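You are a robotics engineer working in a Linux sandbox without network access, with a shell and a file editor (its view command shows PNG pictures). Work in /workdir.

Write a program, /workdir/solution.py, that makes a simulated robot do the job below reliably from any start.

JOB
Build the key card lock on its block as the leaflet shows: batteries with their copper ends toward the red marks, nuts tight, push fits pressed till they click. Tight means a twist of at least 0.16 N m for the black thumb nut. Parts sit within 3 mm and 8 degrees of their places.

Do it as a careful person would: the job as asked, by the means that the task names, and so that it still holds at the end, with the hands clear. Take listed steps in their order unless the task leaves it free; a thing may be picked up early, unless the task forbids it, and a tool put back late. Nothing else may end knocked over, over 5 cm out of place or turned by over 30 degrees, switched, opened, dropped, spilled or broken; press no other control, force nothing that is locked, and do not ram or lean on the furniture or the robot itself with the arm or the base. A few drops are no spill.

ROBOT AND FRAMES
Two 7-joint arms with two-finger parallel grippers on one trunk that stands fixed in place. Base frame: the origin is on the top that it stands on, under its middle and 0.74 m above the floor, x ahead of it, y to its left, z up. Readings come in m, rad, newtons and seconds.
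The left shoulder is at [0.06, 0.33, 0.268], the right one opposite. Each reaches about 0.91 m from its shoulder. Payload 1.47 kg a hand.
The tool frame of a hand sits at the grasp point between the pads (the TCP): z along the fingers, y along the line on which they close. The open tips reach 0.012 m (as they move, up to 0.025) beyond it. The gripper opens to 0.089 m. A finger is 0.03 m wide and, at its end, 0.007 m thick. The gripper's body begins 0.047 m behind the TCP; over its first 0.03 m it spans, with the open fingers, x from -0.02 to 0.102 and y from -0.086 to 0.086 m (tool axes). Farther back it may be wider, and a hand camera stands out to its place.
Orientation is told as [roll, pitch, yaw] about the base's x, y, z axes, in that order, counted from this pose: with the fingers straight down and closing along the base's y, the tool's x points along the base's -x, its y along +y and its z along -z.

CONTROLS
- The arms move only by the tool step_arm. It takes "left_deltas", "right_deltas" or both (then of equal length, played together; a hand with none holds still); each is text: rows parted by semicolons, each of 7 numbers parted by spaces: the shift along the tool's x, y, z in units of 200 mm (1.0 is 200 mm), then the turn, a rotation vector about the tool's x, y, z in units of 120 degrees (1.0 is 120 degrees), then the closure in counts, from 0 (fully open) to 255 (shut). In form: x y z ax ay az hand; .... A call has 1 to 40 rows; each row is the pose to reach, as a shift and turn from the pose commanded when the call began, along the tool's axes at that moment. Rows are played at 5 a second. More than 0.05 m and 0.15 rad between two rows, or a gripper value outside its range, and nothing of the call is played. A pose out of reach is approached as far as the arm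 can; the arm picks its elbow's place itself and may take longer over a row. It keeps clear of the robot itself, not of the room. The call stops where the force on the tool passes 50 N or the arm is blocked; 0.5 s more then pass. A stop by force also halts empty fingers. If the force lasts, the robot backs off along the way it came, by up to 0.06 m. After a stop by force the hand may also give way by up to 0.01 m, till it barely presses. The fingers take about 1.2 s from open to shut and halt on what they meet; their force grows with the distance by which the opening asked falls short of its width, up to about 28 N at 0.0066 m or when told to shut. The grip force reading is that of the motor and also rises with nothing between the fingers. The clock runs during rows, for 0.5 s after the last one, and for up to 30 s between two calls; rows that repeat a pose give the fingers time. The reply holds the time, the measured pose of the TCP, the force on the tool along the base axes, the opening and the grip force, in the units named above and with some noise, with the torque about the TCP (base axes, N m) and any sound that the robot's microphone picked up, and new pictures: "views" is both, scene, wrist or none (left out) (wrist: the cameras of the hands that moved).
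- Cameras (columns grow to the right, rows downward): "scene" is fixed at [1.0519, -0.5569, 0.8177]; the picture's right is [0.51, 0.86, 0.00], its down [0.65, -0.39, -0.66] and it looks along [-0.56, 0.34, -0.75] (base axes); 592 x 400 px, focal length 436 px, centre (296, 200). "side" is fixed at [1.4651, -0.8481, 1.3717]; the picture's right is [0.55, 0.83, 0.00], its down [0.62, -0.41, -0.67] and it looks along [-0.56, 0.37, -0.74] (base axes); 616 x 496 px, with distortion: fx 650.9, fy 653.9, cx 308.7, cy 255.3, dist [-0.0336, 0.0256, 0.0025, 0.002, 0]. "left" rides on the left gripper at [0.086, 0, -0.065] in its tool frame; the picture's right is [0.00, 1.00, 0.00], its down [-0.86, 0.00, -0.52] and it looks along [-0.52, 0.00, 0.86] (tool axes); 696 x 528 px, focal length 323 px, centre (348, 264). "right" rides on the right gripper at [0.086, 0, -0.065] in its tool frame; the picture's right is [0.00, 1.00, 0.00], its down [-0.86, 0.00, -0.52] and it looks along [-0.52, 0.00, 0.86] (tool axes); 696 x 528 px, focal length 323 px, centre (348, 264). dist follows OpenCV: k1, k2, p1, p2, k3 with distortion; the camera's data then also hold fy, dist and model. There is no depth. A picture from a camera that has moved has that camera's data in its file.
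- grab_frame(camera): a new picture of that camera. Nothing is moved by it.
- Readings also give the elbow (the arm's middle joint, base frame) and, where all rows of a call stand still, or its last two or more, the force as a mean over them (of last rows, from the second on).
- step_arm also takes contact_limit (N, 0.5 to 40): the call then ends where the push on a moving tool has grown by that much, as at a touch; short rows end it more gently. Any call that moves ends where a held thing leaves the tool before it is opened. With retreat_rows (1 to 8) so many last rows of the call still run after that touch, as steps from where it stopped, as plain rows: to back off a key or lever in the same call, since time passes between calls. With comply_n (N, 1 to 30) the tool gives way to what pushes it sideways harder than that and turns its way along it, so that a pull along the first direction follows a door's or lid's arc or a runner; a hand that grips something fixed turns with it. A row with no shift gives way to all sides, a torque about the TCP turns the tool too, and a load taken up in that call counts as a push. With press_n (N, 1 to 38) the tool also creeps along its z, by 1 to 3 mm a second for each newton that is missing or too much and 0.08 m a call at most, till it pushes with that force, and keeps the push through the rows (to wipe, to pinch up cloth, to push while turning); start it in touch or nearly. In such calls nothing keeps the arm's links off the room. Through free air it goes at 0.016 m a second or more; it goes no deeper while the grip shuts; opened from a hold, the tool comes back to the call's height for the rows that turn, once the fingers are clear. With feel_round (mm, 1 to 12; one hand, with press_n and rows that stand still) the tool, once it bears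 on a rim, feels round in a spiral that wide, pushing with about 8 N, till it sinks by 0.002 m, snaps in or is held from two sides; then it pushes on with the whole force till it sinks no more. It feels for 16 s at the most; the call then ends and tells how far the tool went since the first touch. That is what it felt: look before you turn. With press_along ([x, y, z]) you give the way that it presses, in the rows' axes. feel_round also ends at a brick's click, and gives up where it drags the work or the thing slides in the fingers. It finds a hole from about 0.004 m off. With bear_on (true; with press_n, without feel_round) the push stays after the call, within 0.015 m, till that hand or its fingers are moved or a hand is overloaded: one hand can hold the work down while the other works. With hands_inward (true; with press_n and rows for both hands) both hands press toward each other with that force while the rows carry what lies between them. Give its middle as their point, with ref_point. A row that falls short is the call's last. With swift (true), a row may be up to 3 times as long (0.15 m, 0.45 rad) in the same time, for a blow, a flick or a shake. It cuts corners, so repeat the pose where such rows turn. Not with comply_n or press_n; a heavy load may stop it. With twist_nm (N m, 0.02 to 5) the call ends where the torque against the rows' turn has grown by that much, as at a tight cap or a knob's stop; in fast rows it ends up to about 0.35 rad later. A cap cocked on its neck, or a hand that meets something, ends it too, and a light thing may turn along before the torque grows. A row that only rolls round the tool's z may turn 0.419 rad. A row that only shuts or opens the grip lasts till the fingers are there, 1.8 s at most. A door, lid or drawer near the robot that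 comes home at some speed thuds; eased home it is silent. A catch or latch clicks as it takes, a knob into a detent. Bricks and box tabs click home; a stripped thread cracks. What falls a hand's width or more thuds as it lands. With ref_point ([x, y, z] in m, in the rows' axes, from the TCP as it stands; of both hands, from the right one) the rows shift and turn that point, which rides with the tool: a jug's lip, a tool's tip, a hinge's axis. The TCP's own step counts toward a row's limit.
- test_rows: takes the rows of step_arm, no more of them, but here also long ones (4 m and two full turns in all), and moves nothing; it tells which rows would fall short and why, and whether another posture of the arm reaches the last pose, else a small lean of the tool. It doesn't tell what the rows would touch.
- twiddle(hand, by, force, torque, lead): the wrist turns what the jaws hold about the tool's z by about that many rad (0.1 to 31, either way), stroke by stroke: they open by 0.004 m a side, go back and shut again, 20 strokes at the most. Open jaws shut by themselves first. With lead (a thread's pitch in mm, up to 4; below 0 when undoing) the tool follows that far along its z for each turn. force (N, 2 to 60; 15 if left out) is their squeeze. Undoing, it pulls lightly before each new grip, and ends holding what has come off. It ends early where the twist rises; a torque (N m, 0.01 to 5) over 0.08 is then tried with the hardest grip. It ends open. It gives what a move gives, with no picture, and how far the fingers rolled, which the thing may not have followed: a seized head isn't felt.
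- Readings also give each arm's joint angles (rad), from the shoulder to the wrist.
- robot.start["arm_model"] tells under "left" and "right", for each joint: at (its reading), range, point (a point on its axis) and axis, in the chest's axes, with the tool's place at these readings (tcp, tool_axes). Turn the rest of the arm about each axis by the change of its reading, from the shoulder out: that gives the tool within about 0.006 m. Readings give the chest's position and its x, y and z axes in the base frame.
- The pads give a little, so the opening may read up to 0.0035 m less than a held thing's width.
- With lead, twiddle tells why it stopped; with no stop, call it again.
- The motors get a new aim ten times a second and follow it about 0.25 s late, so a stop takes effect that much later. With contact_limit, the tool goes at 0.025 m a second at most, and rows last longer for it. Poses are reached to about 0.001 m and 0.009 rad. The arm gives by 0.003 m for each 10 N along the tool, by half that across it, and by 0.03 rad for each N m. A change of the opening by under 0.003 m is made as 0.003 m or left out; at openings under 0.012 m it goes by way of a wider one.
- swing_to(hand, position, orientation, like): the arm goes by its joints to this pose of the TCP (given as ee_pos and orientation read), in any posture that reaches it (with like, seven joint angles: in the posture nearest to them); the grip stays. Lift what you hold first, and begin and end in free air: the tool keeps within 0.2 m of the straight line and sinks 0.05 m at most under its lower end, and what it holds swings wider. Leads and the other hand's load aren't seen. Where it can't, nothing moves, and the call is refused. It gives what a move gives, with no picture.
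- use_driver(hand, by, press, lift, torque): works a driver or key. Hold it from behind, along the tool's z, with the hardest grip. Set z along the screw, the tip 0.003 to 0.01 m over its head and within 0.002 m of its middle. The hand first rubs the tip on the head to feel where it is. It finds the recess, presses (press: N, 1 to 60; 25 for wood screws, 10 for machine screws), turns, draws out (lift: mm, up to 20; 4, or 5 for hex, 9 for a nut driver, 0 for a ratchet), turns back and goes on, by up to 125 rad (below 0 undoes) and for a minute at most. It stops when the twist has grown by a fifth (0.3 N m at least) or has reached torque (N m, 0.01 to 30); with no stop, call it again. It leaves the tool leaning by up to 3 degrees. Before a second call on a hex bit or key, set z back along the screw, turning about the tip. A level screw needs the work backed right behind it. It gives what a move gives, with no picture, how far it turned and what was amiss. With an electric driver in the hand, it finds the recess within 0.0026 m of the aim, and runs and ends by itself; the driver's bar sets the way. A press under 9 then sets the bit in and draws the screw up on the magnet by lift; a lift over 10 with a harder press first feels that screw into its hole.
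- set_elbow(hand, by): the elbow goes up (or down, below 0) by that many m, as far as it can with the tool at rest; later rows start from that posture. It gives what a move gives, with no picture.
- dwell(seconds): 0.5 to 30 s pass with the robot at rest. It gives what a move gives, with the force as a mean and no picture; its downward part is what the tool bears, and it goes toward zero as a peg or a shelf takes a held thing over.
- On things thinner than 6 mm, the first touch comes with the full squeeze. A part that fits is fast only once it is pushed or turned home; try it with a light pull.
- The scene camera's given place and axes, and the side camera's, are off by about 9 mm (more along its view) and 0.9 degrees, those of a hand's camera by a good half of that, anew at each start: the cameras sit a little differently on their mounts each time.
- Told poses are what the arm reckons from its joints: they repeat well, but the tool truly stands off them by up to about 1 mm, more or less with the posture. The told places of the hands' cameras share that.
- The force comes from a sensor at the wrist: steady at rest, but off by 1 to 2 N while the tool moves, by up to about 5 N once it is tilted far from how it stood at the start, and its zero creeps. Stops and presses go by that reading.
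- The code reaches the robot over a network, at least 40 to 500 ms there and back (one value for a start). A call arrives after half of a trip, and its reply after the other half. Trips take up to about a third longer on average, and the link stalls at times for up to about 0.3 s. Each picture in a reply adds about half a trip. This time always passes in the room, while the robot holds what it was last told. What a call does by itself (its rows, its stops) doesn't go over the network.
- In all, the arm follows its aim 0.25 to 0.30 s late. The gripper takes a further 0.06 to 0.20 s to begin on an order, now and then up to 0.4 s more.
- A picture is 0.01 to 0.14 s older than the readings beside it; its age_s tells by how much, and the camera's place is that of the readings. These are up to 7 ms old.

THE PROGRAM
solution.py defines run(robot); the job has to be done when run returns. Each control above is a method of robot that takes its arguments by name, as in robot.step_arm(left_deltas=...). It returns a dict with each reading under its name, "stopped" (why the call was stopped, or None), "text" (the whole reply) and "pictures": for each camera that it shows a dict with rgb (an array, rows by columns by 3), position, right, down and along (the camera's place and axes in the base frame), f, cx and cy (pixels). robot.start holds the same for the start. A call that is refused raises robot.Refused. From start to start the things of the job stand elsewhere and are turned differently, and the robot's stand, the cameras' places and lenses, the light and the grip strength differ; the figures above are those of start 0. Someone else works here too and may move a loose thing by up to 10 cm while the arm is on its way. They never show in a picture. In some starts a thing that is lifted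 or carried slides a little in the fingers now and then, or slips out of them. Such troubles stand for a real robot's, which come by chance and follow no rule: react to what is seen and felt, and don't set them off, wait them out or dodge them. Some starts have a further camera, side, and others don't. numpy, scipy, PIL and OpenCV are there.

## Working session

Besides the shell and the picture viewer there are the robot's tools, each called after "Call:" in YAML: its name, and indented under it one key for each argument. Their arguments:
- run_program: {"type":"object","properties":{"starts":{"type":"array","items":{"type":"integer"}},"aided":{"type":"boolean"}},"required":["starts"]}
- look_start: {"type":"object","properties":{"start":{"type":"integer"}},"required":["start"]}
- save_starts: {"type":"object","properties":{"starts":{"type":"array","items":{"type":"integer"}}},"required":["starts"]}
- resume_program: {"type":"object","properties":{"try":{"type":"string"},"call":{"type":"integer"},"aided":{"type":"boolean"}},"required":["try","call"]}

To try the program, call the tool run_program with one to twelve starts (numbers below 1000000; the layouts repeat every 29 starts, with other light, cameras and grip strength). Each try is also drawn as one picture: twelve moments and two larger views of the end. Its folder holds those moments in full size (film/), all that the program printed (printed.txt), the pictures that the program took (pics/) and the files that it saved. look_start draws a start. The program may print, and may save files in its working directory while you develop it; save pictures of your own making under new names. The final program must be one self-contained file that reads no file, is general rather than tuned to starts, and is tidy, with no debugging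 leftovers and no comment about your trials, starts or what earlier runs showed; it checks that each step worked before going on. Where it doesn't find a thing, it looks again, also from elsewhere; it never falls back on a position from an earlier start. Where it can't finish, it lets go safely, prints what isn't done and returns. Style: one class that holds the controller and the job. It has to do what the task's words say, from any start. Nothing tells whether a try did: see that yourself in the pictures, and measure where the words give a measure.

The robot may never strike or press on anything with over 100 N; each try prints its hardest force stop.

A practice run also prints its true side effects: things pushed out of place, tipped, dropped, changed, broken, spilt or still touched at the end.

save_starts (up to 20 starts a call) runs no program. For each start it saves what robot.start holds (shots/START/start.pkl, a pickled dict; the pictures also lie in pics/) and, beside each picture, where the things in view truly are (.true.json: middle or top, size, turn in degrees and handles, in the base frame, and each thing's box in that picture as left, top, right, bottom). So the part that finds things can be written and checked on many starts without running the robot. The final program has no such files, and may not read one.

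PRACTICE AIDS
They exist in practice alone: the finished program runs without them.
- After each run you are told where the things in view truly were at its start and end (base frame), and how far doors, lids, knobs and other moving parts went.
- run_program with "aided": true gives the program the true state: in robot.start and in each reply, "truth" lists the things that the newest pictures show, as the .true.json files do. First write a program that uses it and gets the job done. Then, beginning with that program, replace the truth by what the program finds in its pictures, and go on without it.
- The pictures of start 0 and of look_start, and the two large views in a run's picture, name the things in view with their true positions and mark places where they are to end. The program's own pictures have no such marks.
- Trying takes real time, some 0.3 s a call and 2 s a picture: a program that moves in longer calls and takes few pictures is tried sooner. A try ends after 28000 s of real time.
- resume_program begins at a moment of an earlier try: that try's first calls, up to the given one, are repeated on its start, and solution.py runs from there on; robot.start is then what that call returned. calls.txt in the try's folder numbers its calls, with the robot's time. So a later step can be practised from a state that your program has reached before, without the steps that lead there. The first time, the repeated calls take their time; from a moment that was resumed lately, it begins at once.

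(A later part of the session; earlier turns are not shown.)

View /workdir/tmp/scene_0.png

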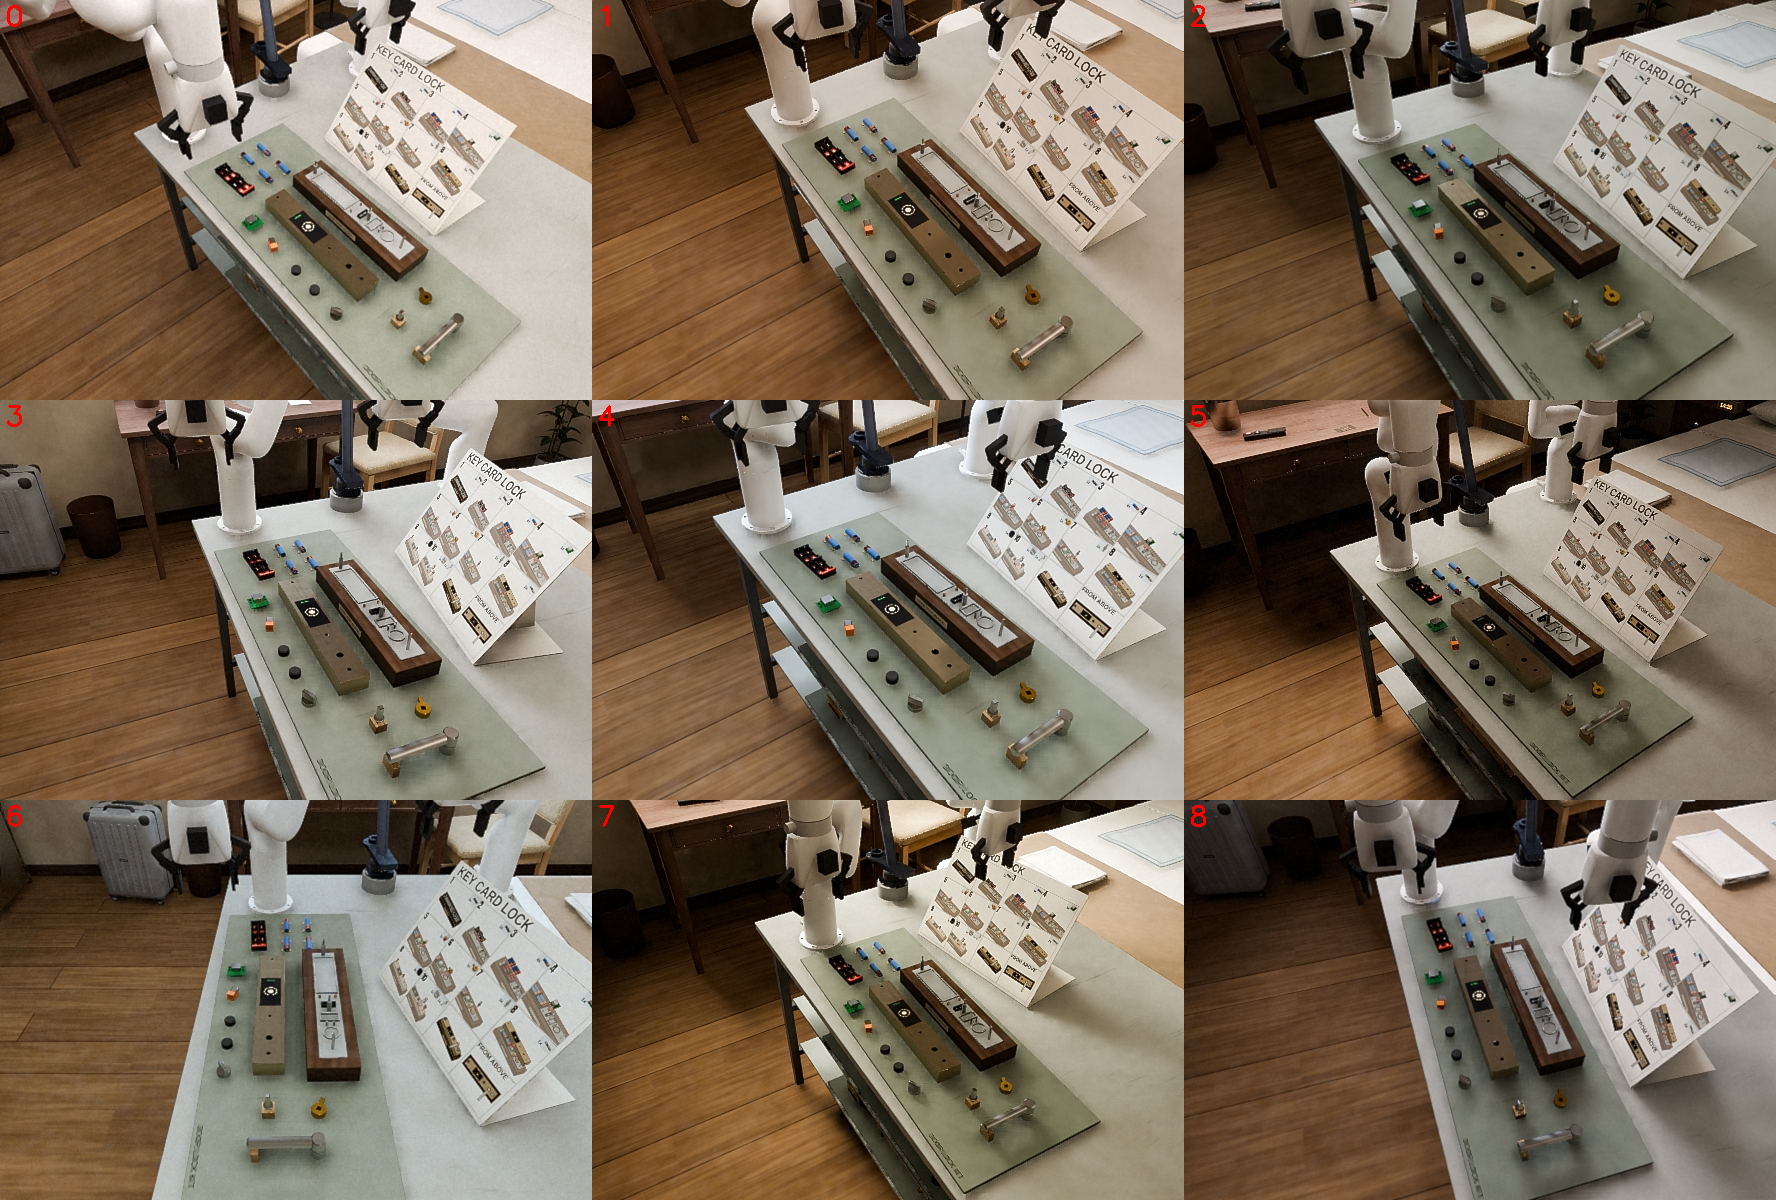

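View /workdir/tmp/scene_1.png

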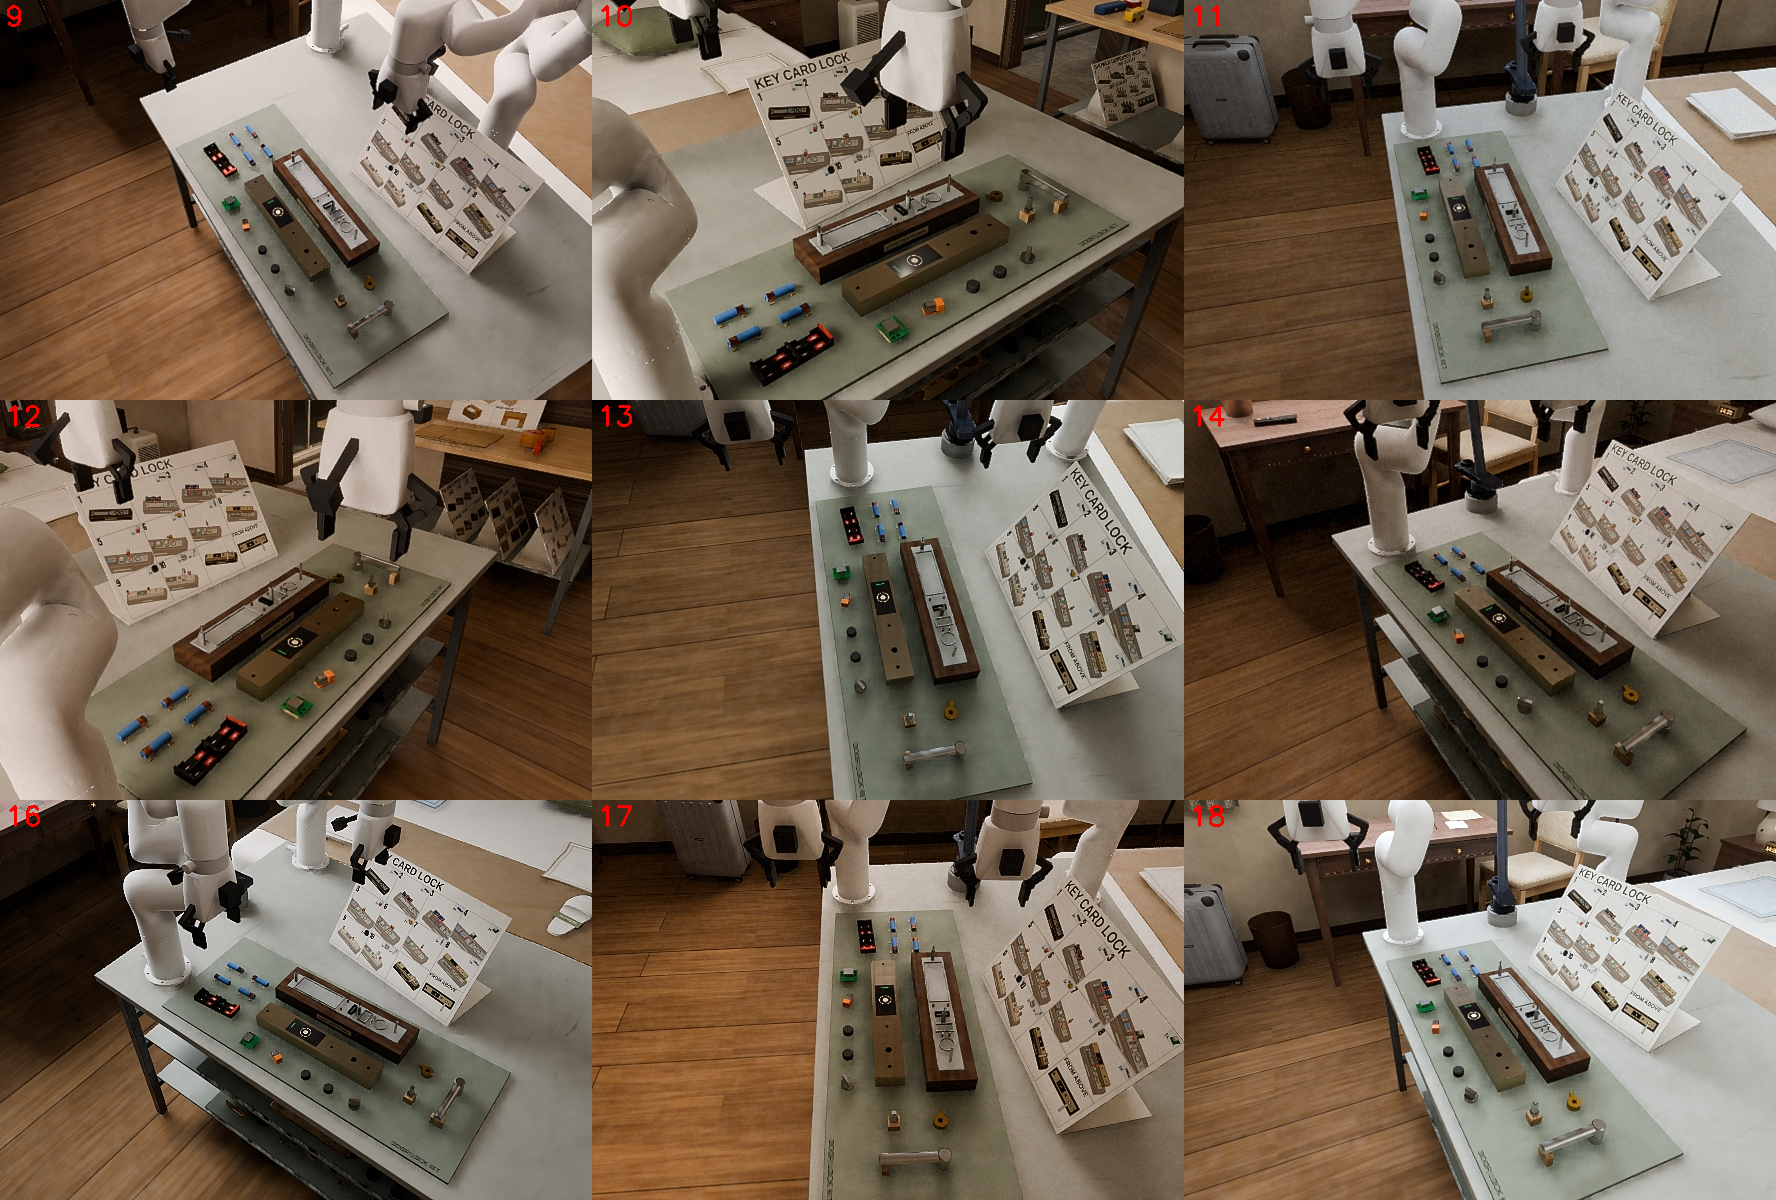

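View /workdir/tmp/scene_2.png

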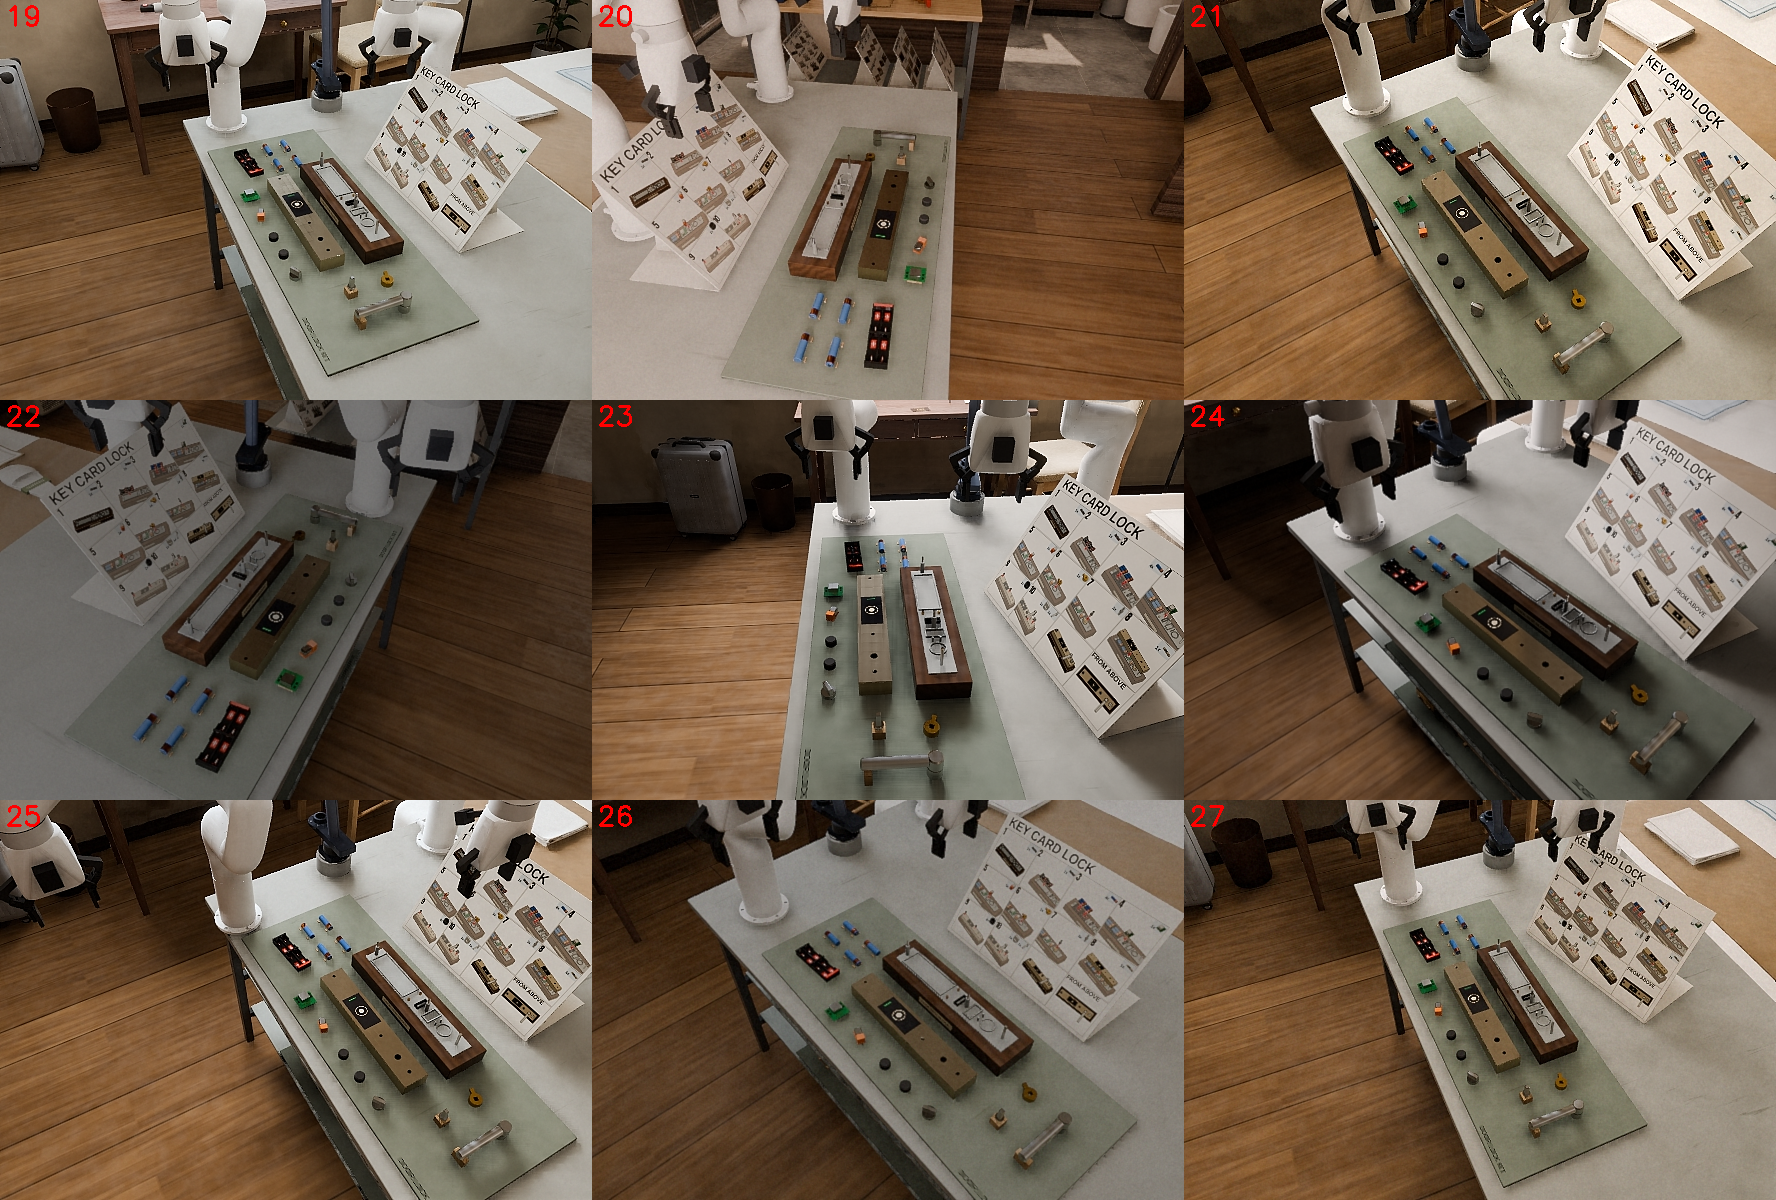

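```bash
cd /workdir; python - <<'E'
import json,glob,pickle,os,numpy as np
rows={}
for s in range(29):
    if not os.path.exists(f'shots/{s}'): continue
    th={}
    for c in ['scene','side','left','right']:
        f=f'shots/{s}/pics/000_{c}.true.json'
        if os.path.exists(f):
            for t in json.load(open(f))['things']:
                th[(t['name'],tuple(t['centre']))]=t
    b=[t for t in th.values() if t['name']=='lock test block'][0]
    c=[t for t in th.values() if t['name']=='lever handle'][0]
    h=[t for t in th.values() if t['name']=='battery holder'][0]
    d=np.array(c['centre'][:2])-h['centre'][:2]
    yaw=np.arctan2(d[1],d[0])-np.radians(7.0)
    R=np.array([[np.cos(yaw),np.sin(yaw)],[-np.sin(yaw),np.cos(yaw)]])
    out=[]
    for t in th.values():
        p=R@(np.array(t['centre'][:2])-b['centre'][:2])
        out.append((t['name'],round(p[0]*1000),round(p[1]*1000),round((t['yaw']-b['yaw']+180)%360-180)))
    out.sort(key=lambda o:(o[0],round(o[1]/30),o[2]))
    print(s,round(np.degrees(yaw)-b['yaw'],1),' '.join(f"{o[0].split()[-1][:4]}({o[1]},{o[2]},{o[3]})" for o in out))
E
```

```text
0 -0.1 hold(-284,-156,4) nut(26,-199,0) nut(88,-199,0) foll(240,-26,-20) modu(-138,-201,0) moto(-59,-200,70) leaf(-58,227,-3) hand(320,-82,0) batt(-330,-85,-180) batt(-330,-30,0) batt(-245,-84,0) batt(-245,-29,-180) cove(1,-116,0) bloc(0,0,0) turn(156,-198,30) spin(246,-113,0)
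1 0.0 hold(-284,-156,4) nut(26,-200,0) nut(88,-199,0) foll(240,-27,-20) modu(-138,-201,0) moto(-59,-200,70) leaf(14,236,-3) hand(320,-82,0) batt(-330,-85,-180) batt(-330,-31,0) batt(-245,-85,0) batt(-246,-30,-180) cove(1,-117,0) bloc(0,0,0) turn(156,-199,30) spin(245,-114,0)
2 -0.6 hold(-285,-156,4) nut(26,-200,0) nut(88,-200,0) foll(240,-27,-20) modu(-138,-201,0) moto(-59,-200,70) leaf(72,229,-5) hand(321,-82,0) batt(-329,-84,-180) batt(-330,-29,0) batt(-244,-85,0) batt(-244,-30,-180) cove(0,-117,0) bloc(0,0,0) turn(156,-199,30) spin(246,-114,0)
3 -0.8 hold(-284,-157,4) nut(26,-200,0) nut(88,-199,0) foll(240,-27,-20) modu(-138,-200,0) moto(-59,-200,70) leaf(-13,256,-10) hand(320,-82,0) batt(-330,-84,-180) batt(-330,-29,0) batt(-245,-84,0) batt(-245,-29,-180) cove(0,-117,0) bloc(0,0,0) turn(156,-199,30) spin(246,-114,0)
4 -0.7 hold(-284,-157,4) nut(26,-200,0) nut(88,-200,0) foll(239,-27,-20) modu(-138,-201,0) moto(-59,-201,70) leaf(54,262,-7) hand(320,-83,0) batt(-330,-85,-180) batt(-330,-30,0) batt(-245,-85,0) batt(-245,-29,-180) cove(0,-117,0) bloc(0,0,0) turn(156,-199,30) spin(245,-114,0)
5 0.1 hold(-285,-156,4) nut(25,-200,0) nut(87,-199,0) foll(239,-27,-20) modu(-138,-201,0) moto(-59,-200,70) leaf(33,249,-4) hand(320,-82,0) batt(-330,-85,-180) batt(-331,-30,0) batt(-245,-84,0) batt(-245,-29,-180) cove(0,-116,0) bloc(0,0,0) turn(156,-198,30) spin(246,-113,0)
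6 -0.8 hold(-283,-157,4) nut(27,-200,0) nut(88,-200,0) foll(240,-27,-20) modu(-137,-202,0) moto(-59,-200,70) boar(1,-75,0) hand(321,-83,0) batt(-329,-86,-180) batt(-330,-30,0) batt(-245,-86,0) batt(-245,-30,-180) cove(1,-118,0) bloc(0,0,0) turn(157,-200,30) spin(246,-114,0)
7 0.1 hold(-284,-157,4) nut(26,-199,0) nut(88,-199,0) foll(240,-27,-20) modu(-138,-201,0) moto(-59,-200,70) leaf(-167,240,10) hand(321,-82,0) batt(-329,-85,-180) batt(-330,-30,0) batt(-244,-84,0) batt(-245,-30,-180) cove(1,-117,0) bloc(0,0,0) turn(157,-199,30) spin(246,-114,0)
8 -0.5 hold(-284,-157,4) nut(26,-200,0) nut(88,-200,0) foll(240,-28,-20) modu(-138,-202,0) moto(-59,-201,70) leaf(45,229,-3) hand(321,-83,0) batt(-330,-85,-180) batt(-330,-30,0) batt(-244,-85,0) batt(-245,-30,-180) cove(1,-117,0) bloc(0,0,0) turn(156,-199,30) spin(246,-114,0)
9 -0.5 hold(-284,-156,4) nut(26,-199,0) nut(88,-199,0) foll(240,-27,-20) modu(-138,-201,0) moto(-59,-200,70) leaf(127,263,7) hand(320,-82,0) batt(-330,-85,-180) batt(-330,-30,0) batt(-244,-85,0) batt(-245,-29,-180) cove(0,-117,0) bloc(0,0,0) turn(156,-199,30) spin(245,-114,0)
10 0.0 hold(-283,-156,4) nut(27,-199,0) nut(89,-199,0) foll(240,-26,-20) modu(-137,-200,0) moto(-59,-200,70) boar(1,-74,0) hand(321,-82,0) batt(-329,-85,-180) batt(-330,-30,0) batt(-244,-85,0) batt(-244,-30,-180) cove(1,-117,0) bloc(0,0,0) turn(157,-199,30) spin(246,-113,0)
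11 -0.3 hold(-284,-156,4) nut(26,-200,0) nut(88,-200,0) foll(240,-27,-20) modu(-138,-201,0) moto(-59,-200,70) leaf(83,283,9) hand(320,-82,0) batt(-330,-86,-180) batt(-329,-31,0) batt(-244,-85,0) batt(-245,-30,-180) cove(0,-117,0) bloc(0,0,0) turn(156,-199,30) spin(246,-114,0)
12 -0.5 hold(-285,-157,4) nut(26,-201,0) nut(88,-200,0) foll(240,-27,-20) modu(-139,-201,0) moto(-60,-201,70) leaf(61,282,-7) hand(320,-82,0) batt(-330,-86,-180) batt(-330,-31,0) batt(-245,-85,0) batt(-245,-30,-180) cove(0,-117,0) bloc(0,0,0) turn(156,-199,30) spin(246,-114,0)
13 -0.6 hold(-284,-157,4) nut(26,-200,0) nut(88,-200,0) foll(240,-28,-20) modu(-138,-201,0) moto(-59,-201,70) leaf(58,273,3) hand(320,-83,0) batt(-330,-85,-180) batt(-330,-30,0) batt(-245,-84,0) batt(-245,-29,-180) cove(0,-117,0) bloc(0,0,0) turn(156,-200,30) spin(245,-115,0)
14 -0.6 hold(-284,-156,4) nut(26,-200,0) nut(88,-200,0) foll(240,-27,-20) modu(-138,-200,0) moto(-59,-201,70) leaf(-29,271,-11) hand(320,-82,0) batt(-330,-85,-180) batt(-329,-30,0) batt(-245,-84,0) batt(-245,-29,-180) cove(1,-117,0) bloc(0,0,0) turn(156,-199,30) spin(245,-114,0)
16 -0.6 hold(-284,-156,4) nut(27,-199,0) nut(89,-200,0) foll(240,-27,-20) modu(-137,-200,0) moto(-58,-201,70) leaf(33,267,-12) hand(320,-82,0) batt(-330,-85,-180) batt(-329,-30,0) batt(-245,-84,0) batt(-245,-29,-180) cove(0,-117,0) bloc(0,0,0) turn(156,-199,30) spin(245,-114,0)
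17 -0.2 hold(-284,-157,4) nut(26,-199,0) nut(88,-199,0) foll(241,-27,-20) modu(-138,-200,0) moto(-58,-200,70) leaf(53,246,8) hand(320,-82,0) batt(-329,-84,-180) batt(-330,-29,0) batt(-244,-84,0) batt(-244,-29,-180) cove(1,-116,0) bloc(0,0,0) turn(156,-199,30) spin(246,-114,0)
18 -0.4 hold(-284,-157,4) nut(26,-200,0) nut(88,-200,0) foll(240,-27,-20) modu(-138,-201,0) moto(-59,-201,70) leaf(-45,258,10) hand(321,-83,0) batt(-329,-85,-180) batt(-329,-30,0) batt(-244,-85,0) batt(-245,-29,-180) cove(1,-117,0) bloc(0,0,0) turn(156,-200,30) spin(246,-114,0)
19 -0.1 hold(-284,-157,4) nut(26,-200,0) nut(88,-199,0) foll(240,-27,-20) modu(-138,-201,0) moto(-58,-200,70) leaf(6,258,2) hand(320,-83,0) batt(-330,-85,-180) batt(-330,-30,0) batt(-245,-84,0) batt(-245,-30,-180) cove(1,-118,0) bloc(0,0,0) turn(156,-199,30) spin(246,-114,0)
20 -0.5 hold(-284,-156,4) nut(26,-200,0) nut(88,-199,0) foll(240,-27,-20) modu(-138,-201,0) moto(-58,-200,70) leaf(-30,272,1) hand(321,-82,0) batt(-330,-85,-180) batt(-329,-30,0) batt(-244,-85,0) batt(-245,-30,-180) cove(1,-118,0) bloc(0,0,0) turn(157,-199,30) spin(246,-114,0)
21 0.0 hold(-284,-156,4) nut(26,-200,0) nut(88,-199,0) foll(240,-27,-20) modu(-139,-200,0) moto(-60,-200,70) leaf(151,267,-9) hand(320,-82,0) batt(-331,-84,-180) batt(-330,-29,0) batt(-245,-84,0) batt(-246,-29,-180) cove(0,-117,0) bloc(0,0,0) turn(156,-199,30) spin(245,-113,0)
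22 -0.1 hold(-284,-157,4) nut(26,-200,0) nut(89,-199,0) foll(240,-27,-20) modu(-138,-201,0) moto(-59,-200,70) leaf(59,230,2) hand(320,-83,0) batt(-329,-85,-180) batt(-330,-29,0) batt(-244,-84,0) batt(-245,-29,-180) cove(0,-116,0) bloc(0,0,0) turn(156,-199,30) spin(246,-113,0)
23 0.2 hold(-285,-157,4) nut(25,-200,0) nut(88,-199,0) foll(239,-27,-20) modu(-138,-200,0) moto(-59,-200,70) leaf(45,282,14) hand(320,-83,0) batt(-330,-86,-180) batt(-330,-30,0) batt(-244,-84,0) batt(-246,-30,-180) cove(0,-117,0) bloc(0,0,0) turn(155,-199,30) spin(246,-113,0)
24 -0.5 hold(-283,-156,4) nut(26,-200,0) nut(88,-200,0) foll(241,-27,-20) modu(-138,-201,0) moto(-59,-200,70) leaf(72,260,-16) hand(321,-82,0) batt(-329,-85,-180) batt(-329,-30,0) batt(-244,-85,0) batt(-244,-30,-180) cove(1,-117,0) bloc(0,0,0) turn(156,-199,30) spin(246,-113,0)
25 -0.4 hold(-284,-157,4) nut(27,-200,0) nut(89,-200,0) foll(241,-27,-20) modu(-137,-200,0) moto(-58,-200,70) leaf(-25,247,3) hand(321,-83,0) batt(-329,-85,-180) batt(-329,-30,0) batt(-244,-84,0) batt(-244,-29,-180) cove(1,-117,0) bloc(0,0,0) turn(157,-199,30) spin(246,-114,0)
26 0.2 hold(-285,-156,4) nut(26,-199,0) nut(88,-199,0) foll(240,-27,-20) modu(-138,-201,0) moto(-59,-200,70) leaf(22,253,-1) hand(320,-82,0) batt(-329,-85,-180) batt(-330,-29,0) batt(-245,-85,0) batt(-245,-29,-180) cove(1,-117,0) bloc(0,0,0) turn(156,-199,30) spin(245,-114,0)
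27 -0.3 hold(-284,-156,4) nut(27,-200,0) nut(88,-199,0) foll(241,-27,-20) modu(-138,-200,0) moto(-58,-200,70) leaf(-56,270,16) hand(320,-82,0) batt(-329,-85,-180) batt(-329,-29,0) batt(-244,-84,0) batt(-244,-29,-180) cove(1,-116,0) bloc(0,0,0) turn(156,-199,30) spin(246,-113,0)
28 -0.7 hold(-284,-156,4) nut(26,-200,0) nut(88,-199,0) foll(240,-26,-20) modu(-138,-201,0) moto(-59,-201,70) boar(1,-75,0) hand(321,-82,0) batt(-329,-85,-180) batt(-330,-30,0) batt(-244,-85,0) batt(-245,-30,-180) cove(1,-117,0) bloc(0,0,0) turn(156,-199,30) spin(246,-113,0)
```

Call:
look_start:
  start: 6

```text
time_s: 0.0
left_ee_pos: [0.4619, -0.0285, 0.3569]
left_orientation: [0.0, 0.0, 0.0]
left_force: [0.0, 0.0, 0.0]
left_moment: [0.0, 0.0, 0.0]
left_gripper_width: 0.0888
left_grip_force: 0.1
left_joint angles: [0.663, 0.227, 0.077, 1.389, -0.017, 1.527, -2.402]
left_elbow: [0.15, 0.2549, 0.542]
right_ee_pos: [0.4363, -0.4694, 0.2712]
right_orientation: [0.0, 0.0, 0.0]
right_force: [0.0, 0.0, 0.0]
right_moment: [0.0, 0.0, 0.0]
right_gripper_width: 0.0888
right_grip_force: 0.1
right_joint angles: [-1.225, -0.367, 0.761, 2.173, 0.264, 1.248, 2.559]
right_elbow: [0.071, -0.2531, 0.5549]
chest position: [-0.0001, 0.0, 0.2678]
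chest axes: [[1.0, -0.0002, 0.0], [0.0002, 1.0, 0.0], [0.0, 0.0, 1.0]]
pictures: runs/003_start6/pics/000_scene.png, runs/003_start6/pics/000_right.png, runs/003_start6/pics/000_left.png, runs/003_start6/pics/000_side.png
```

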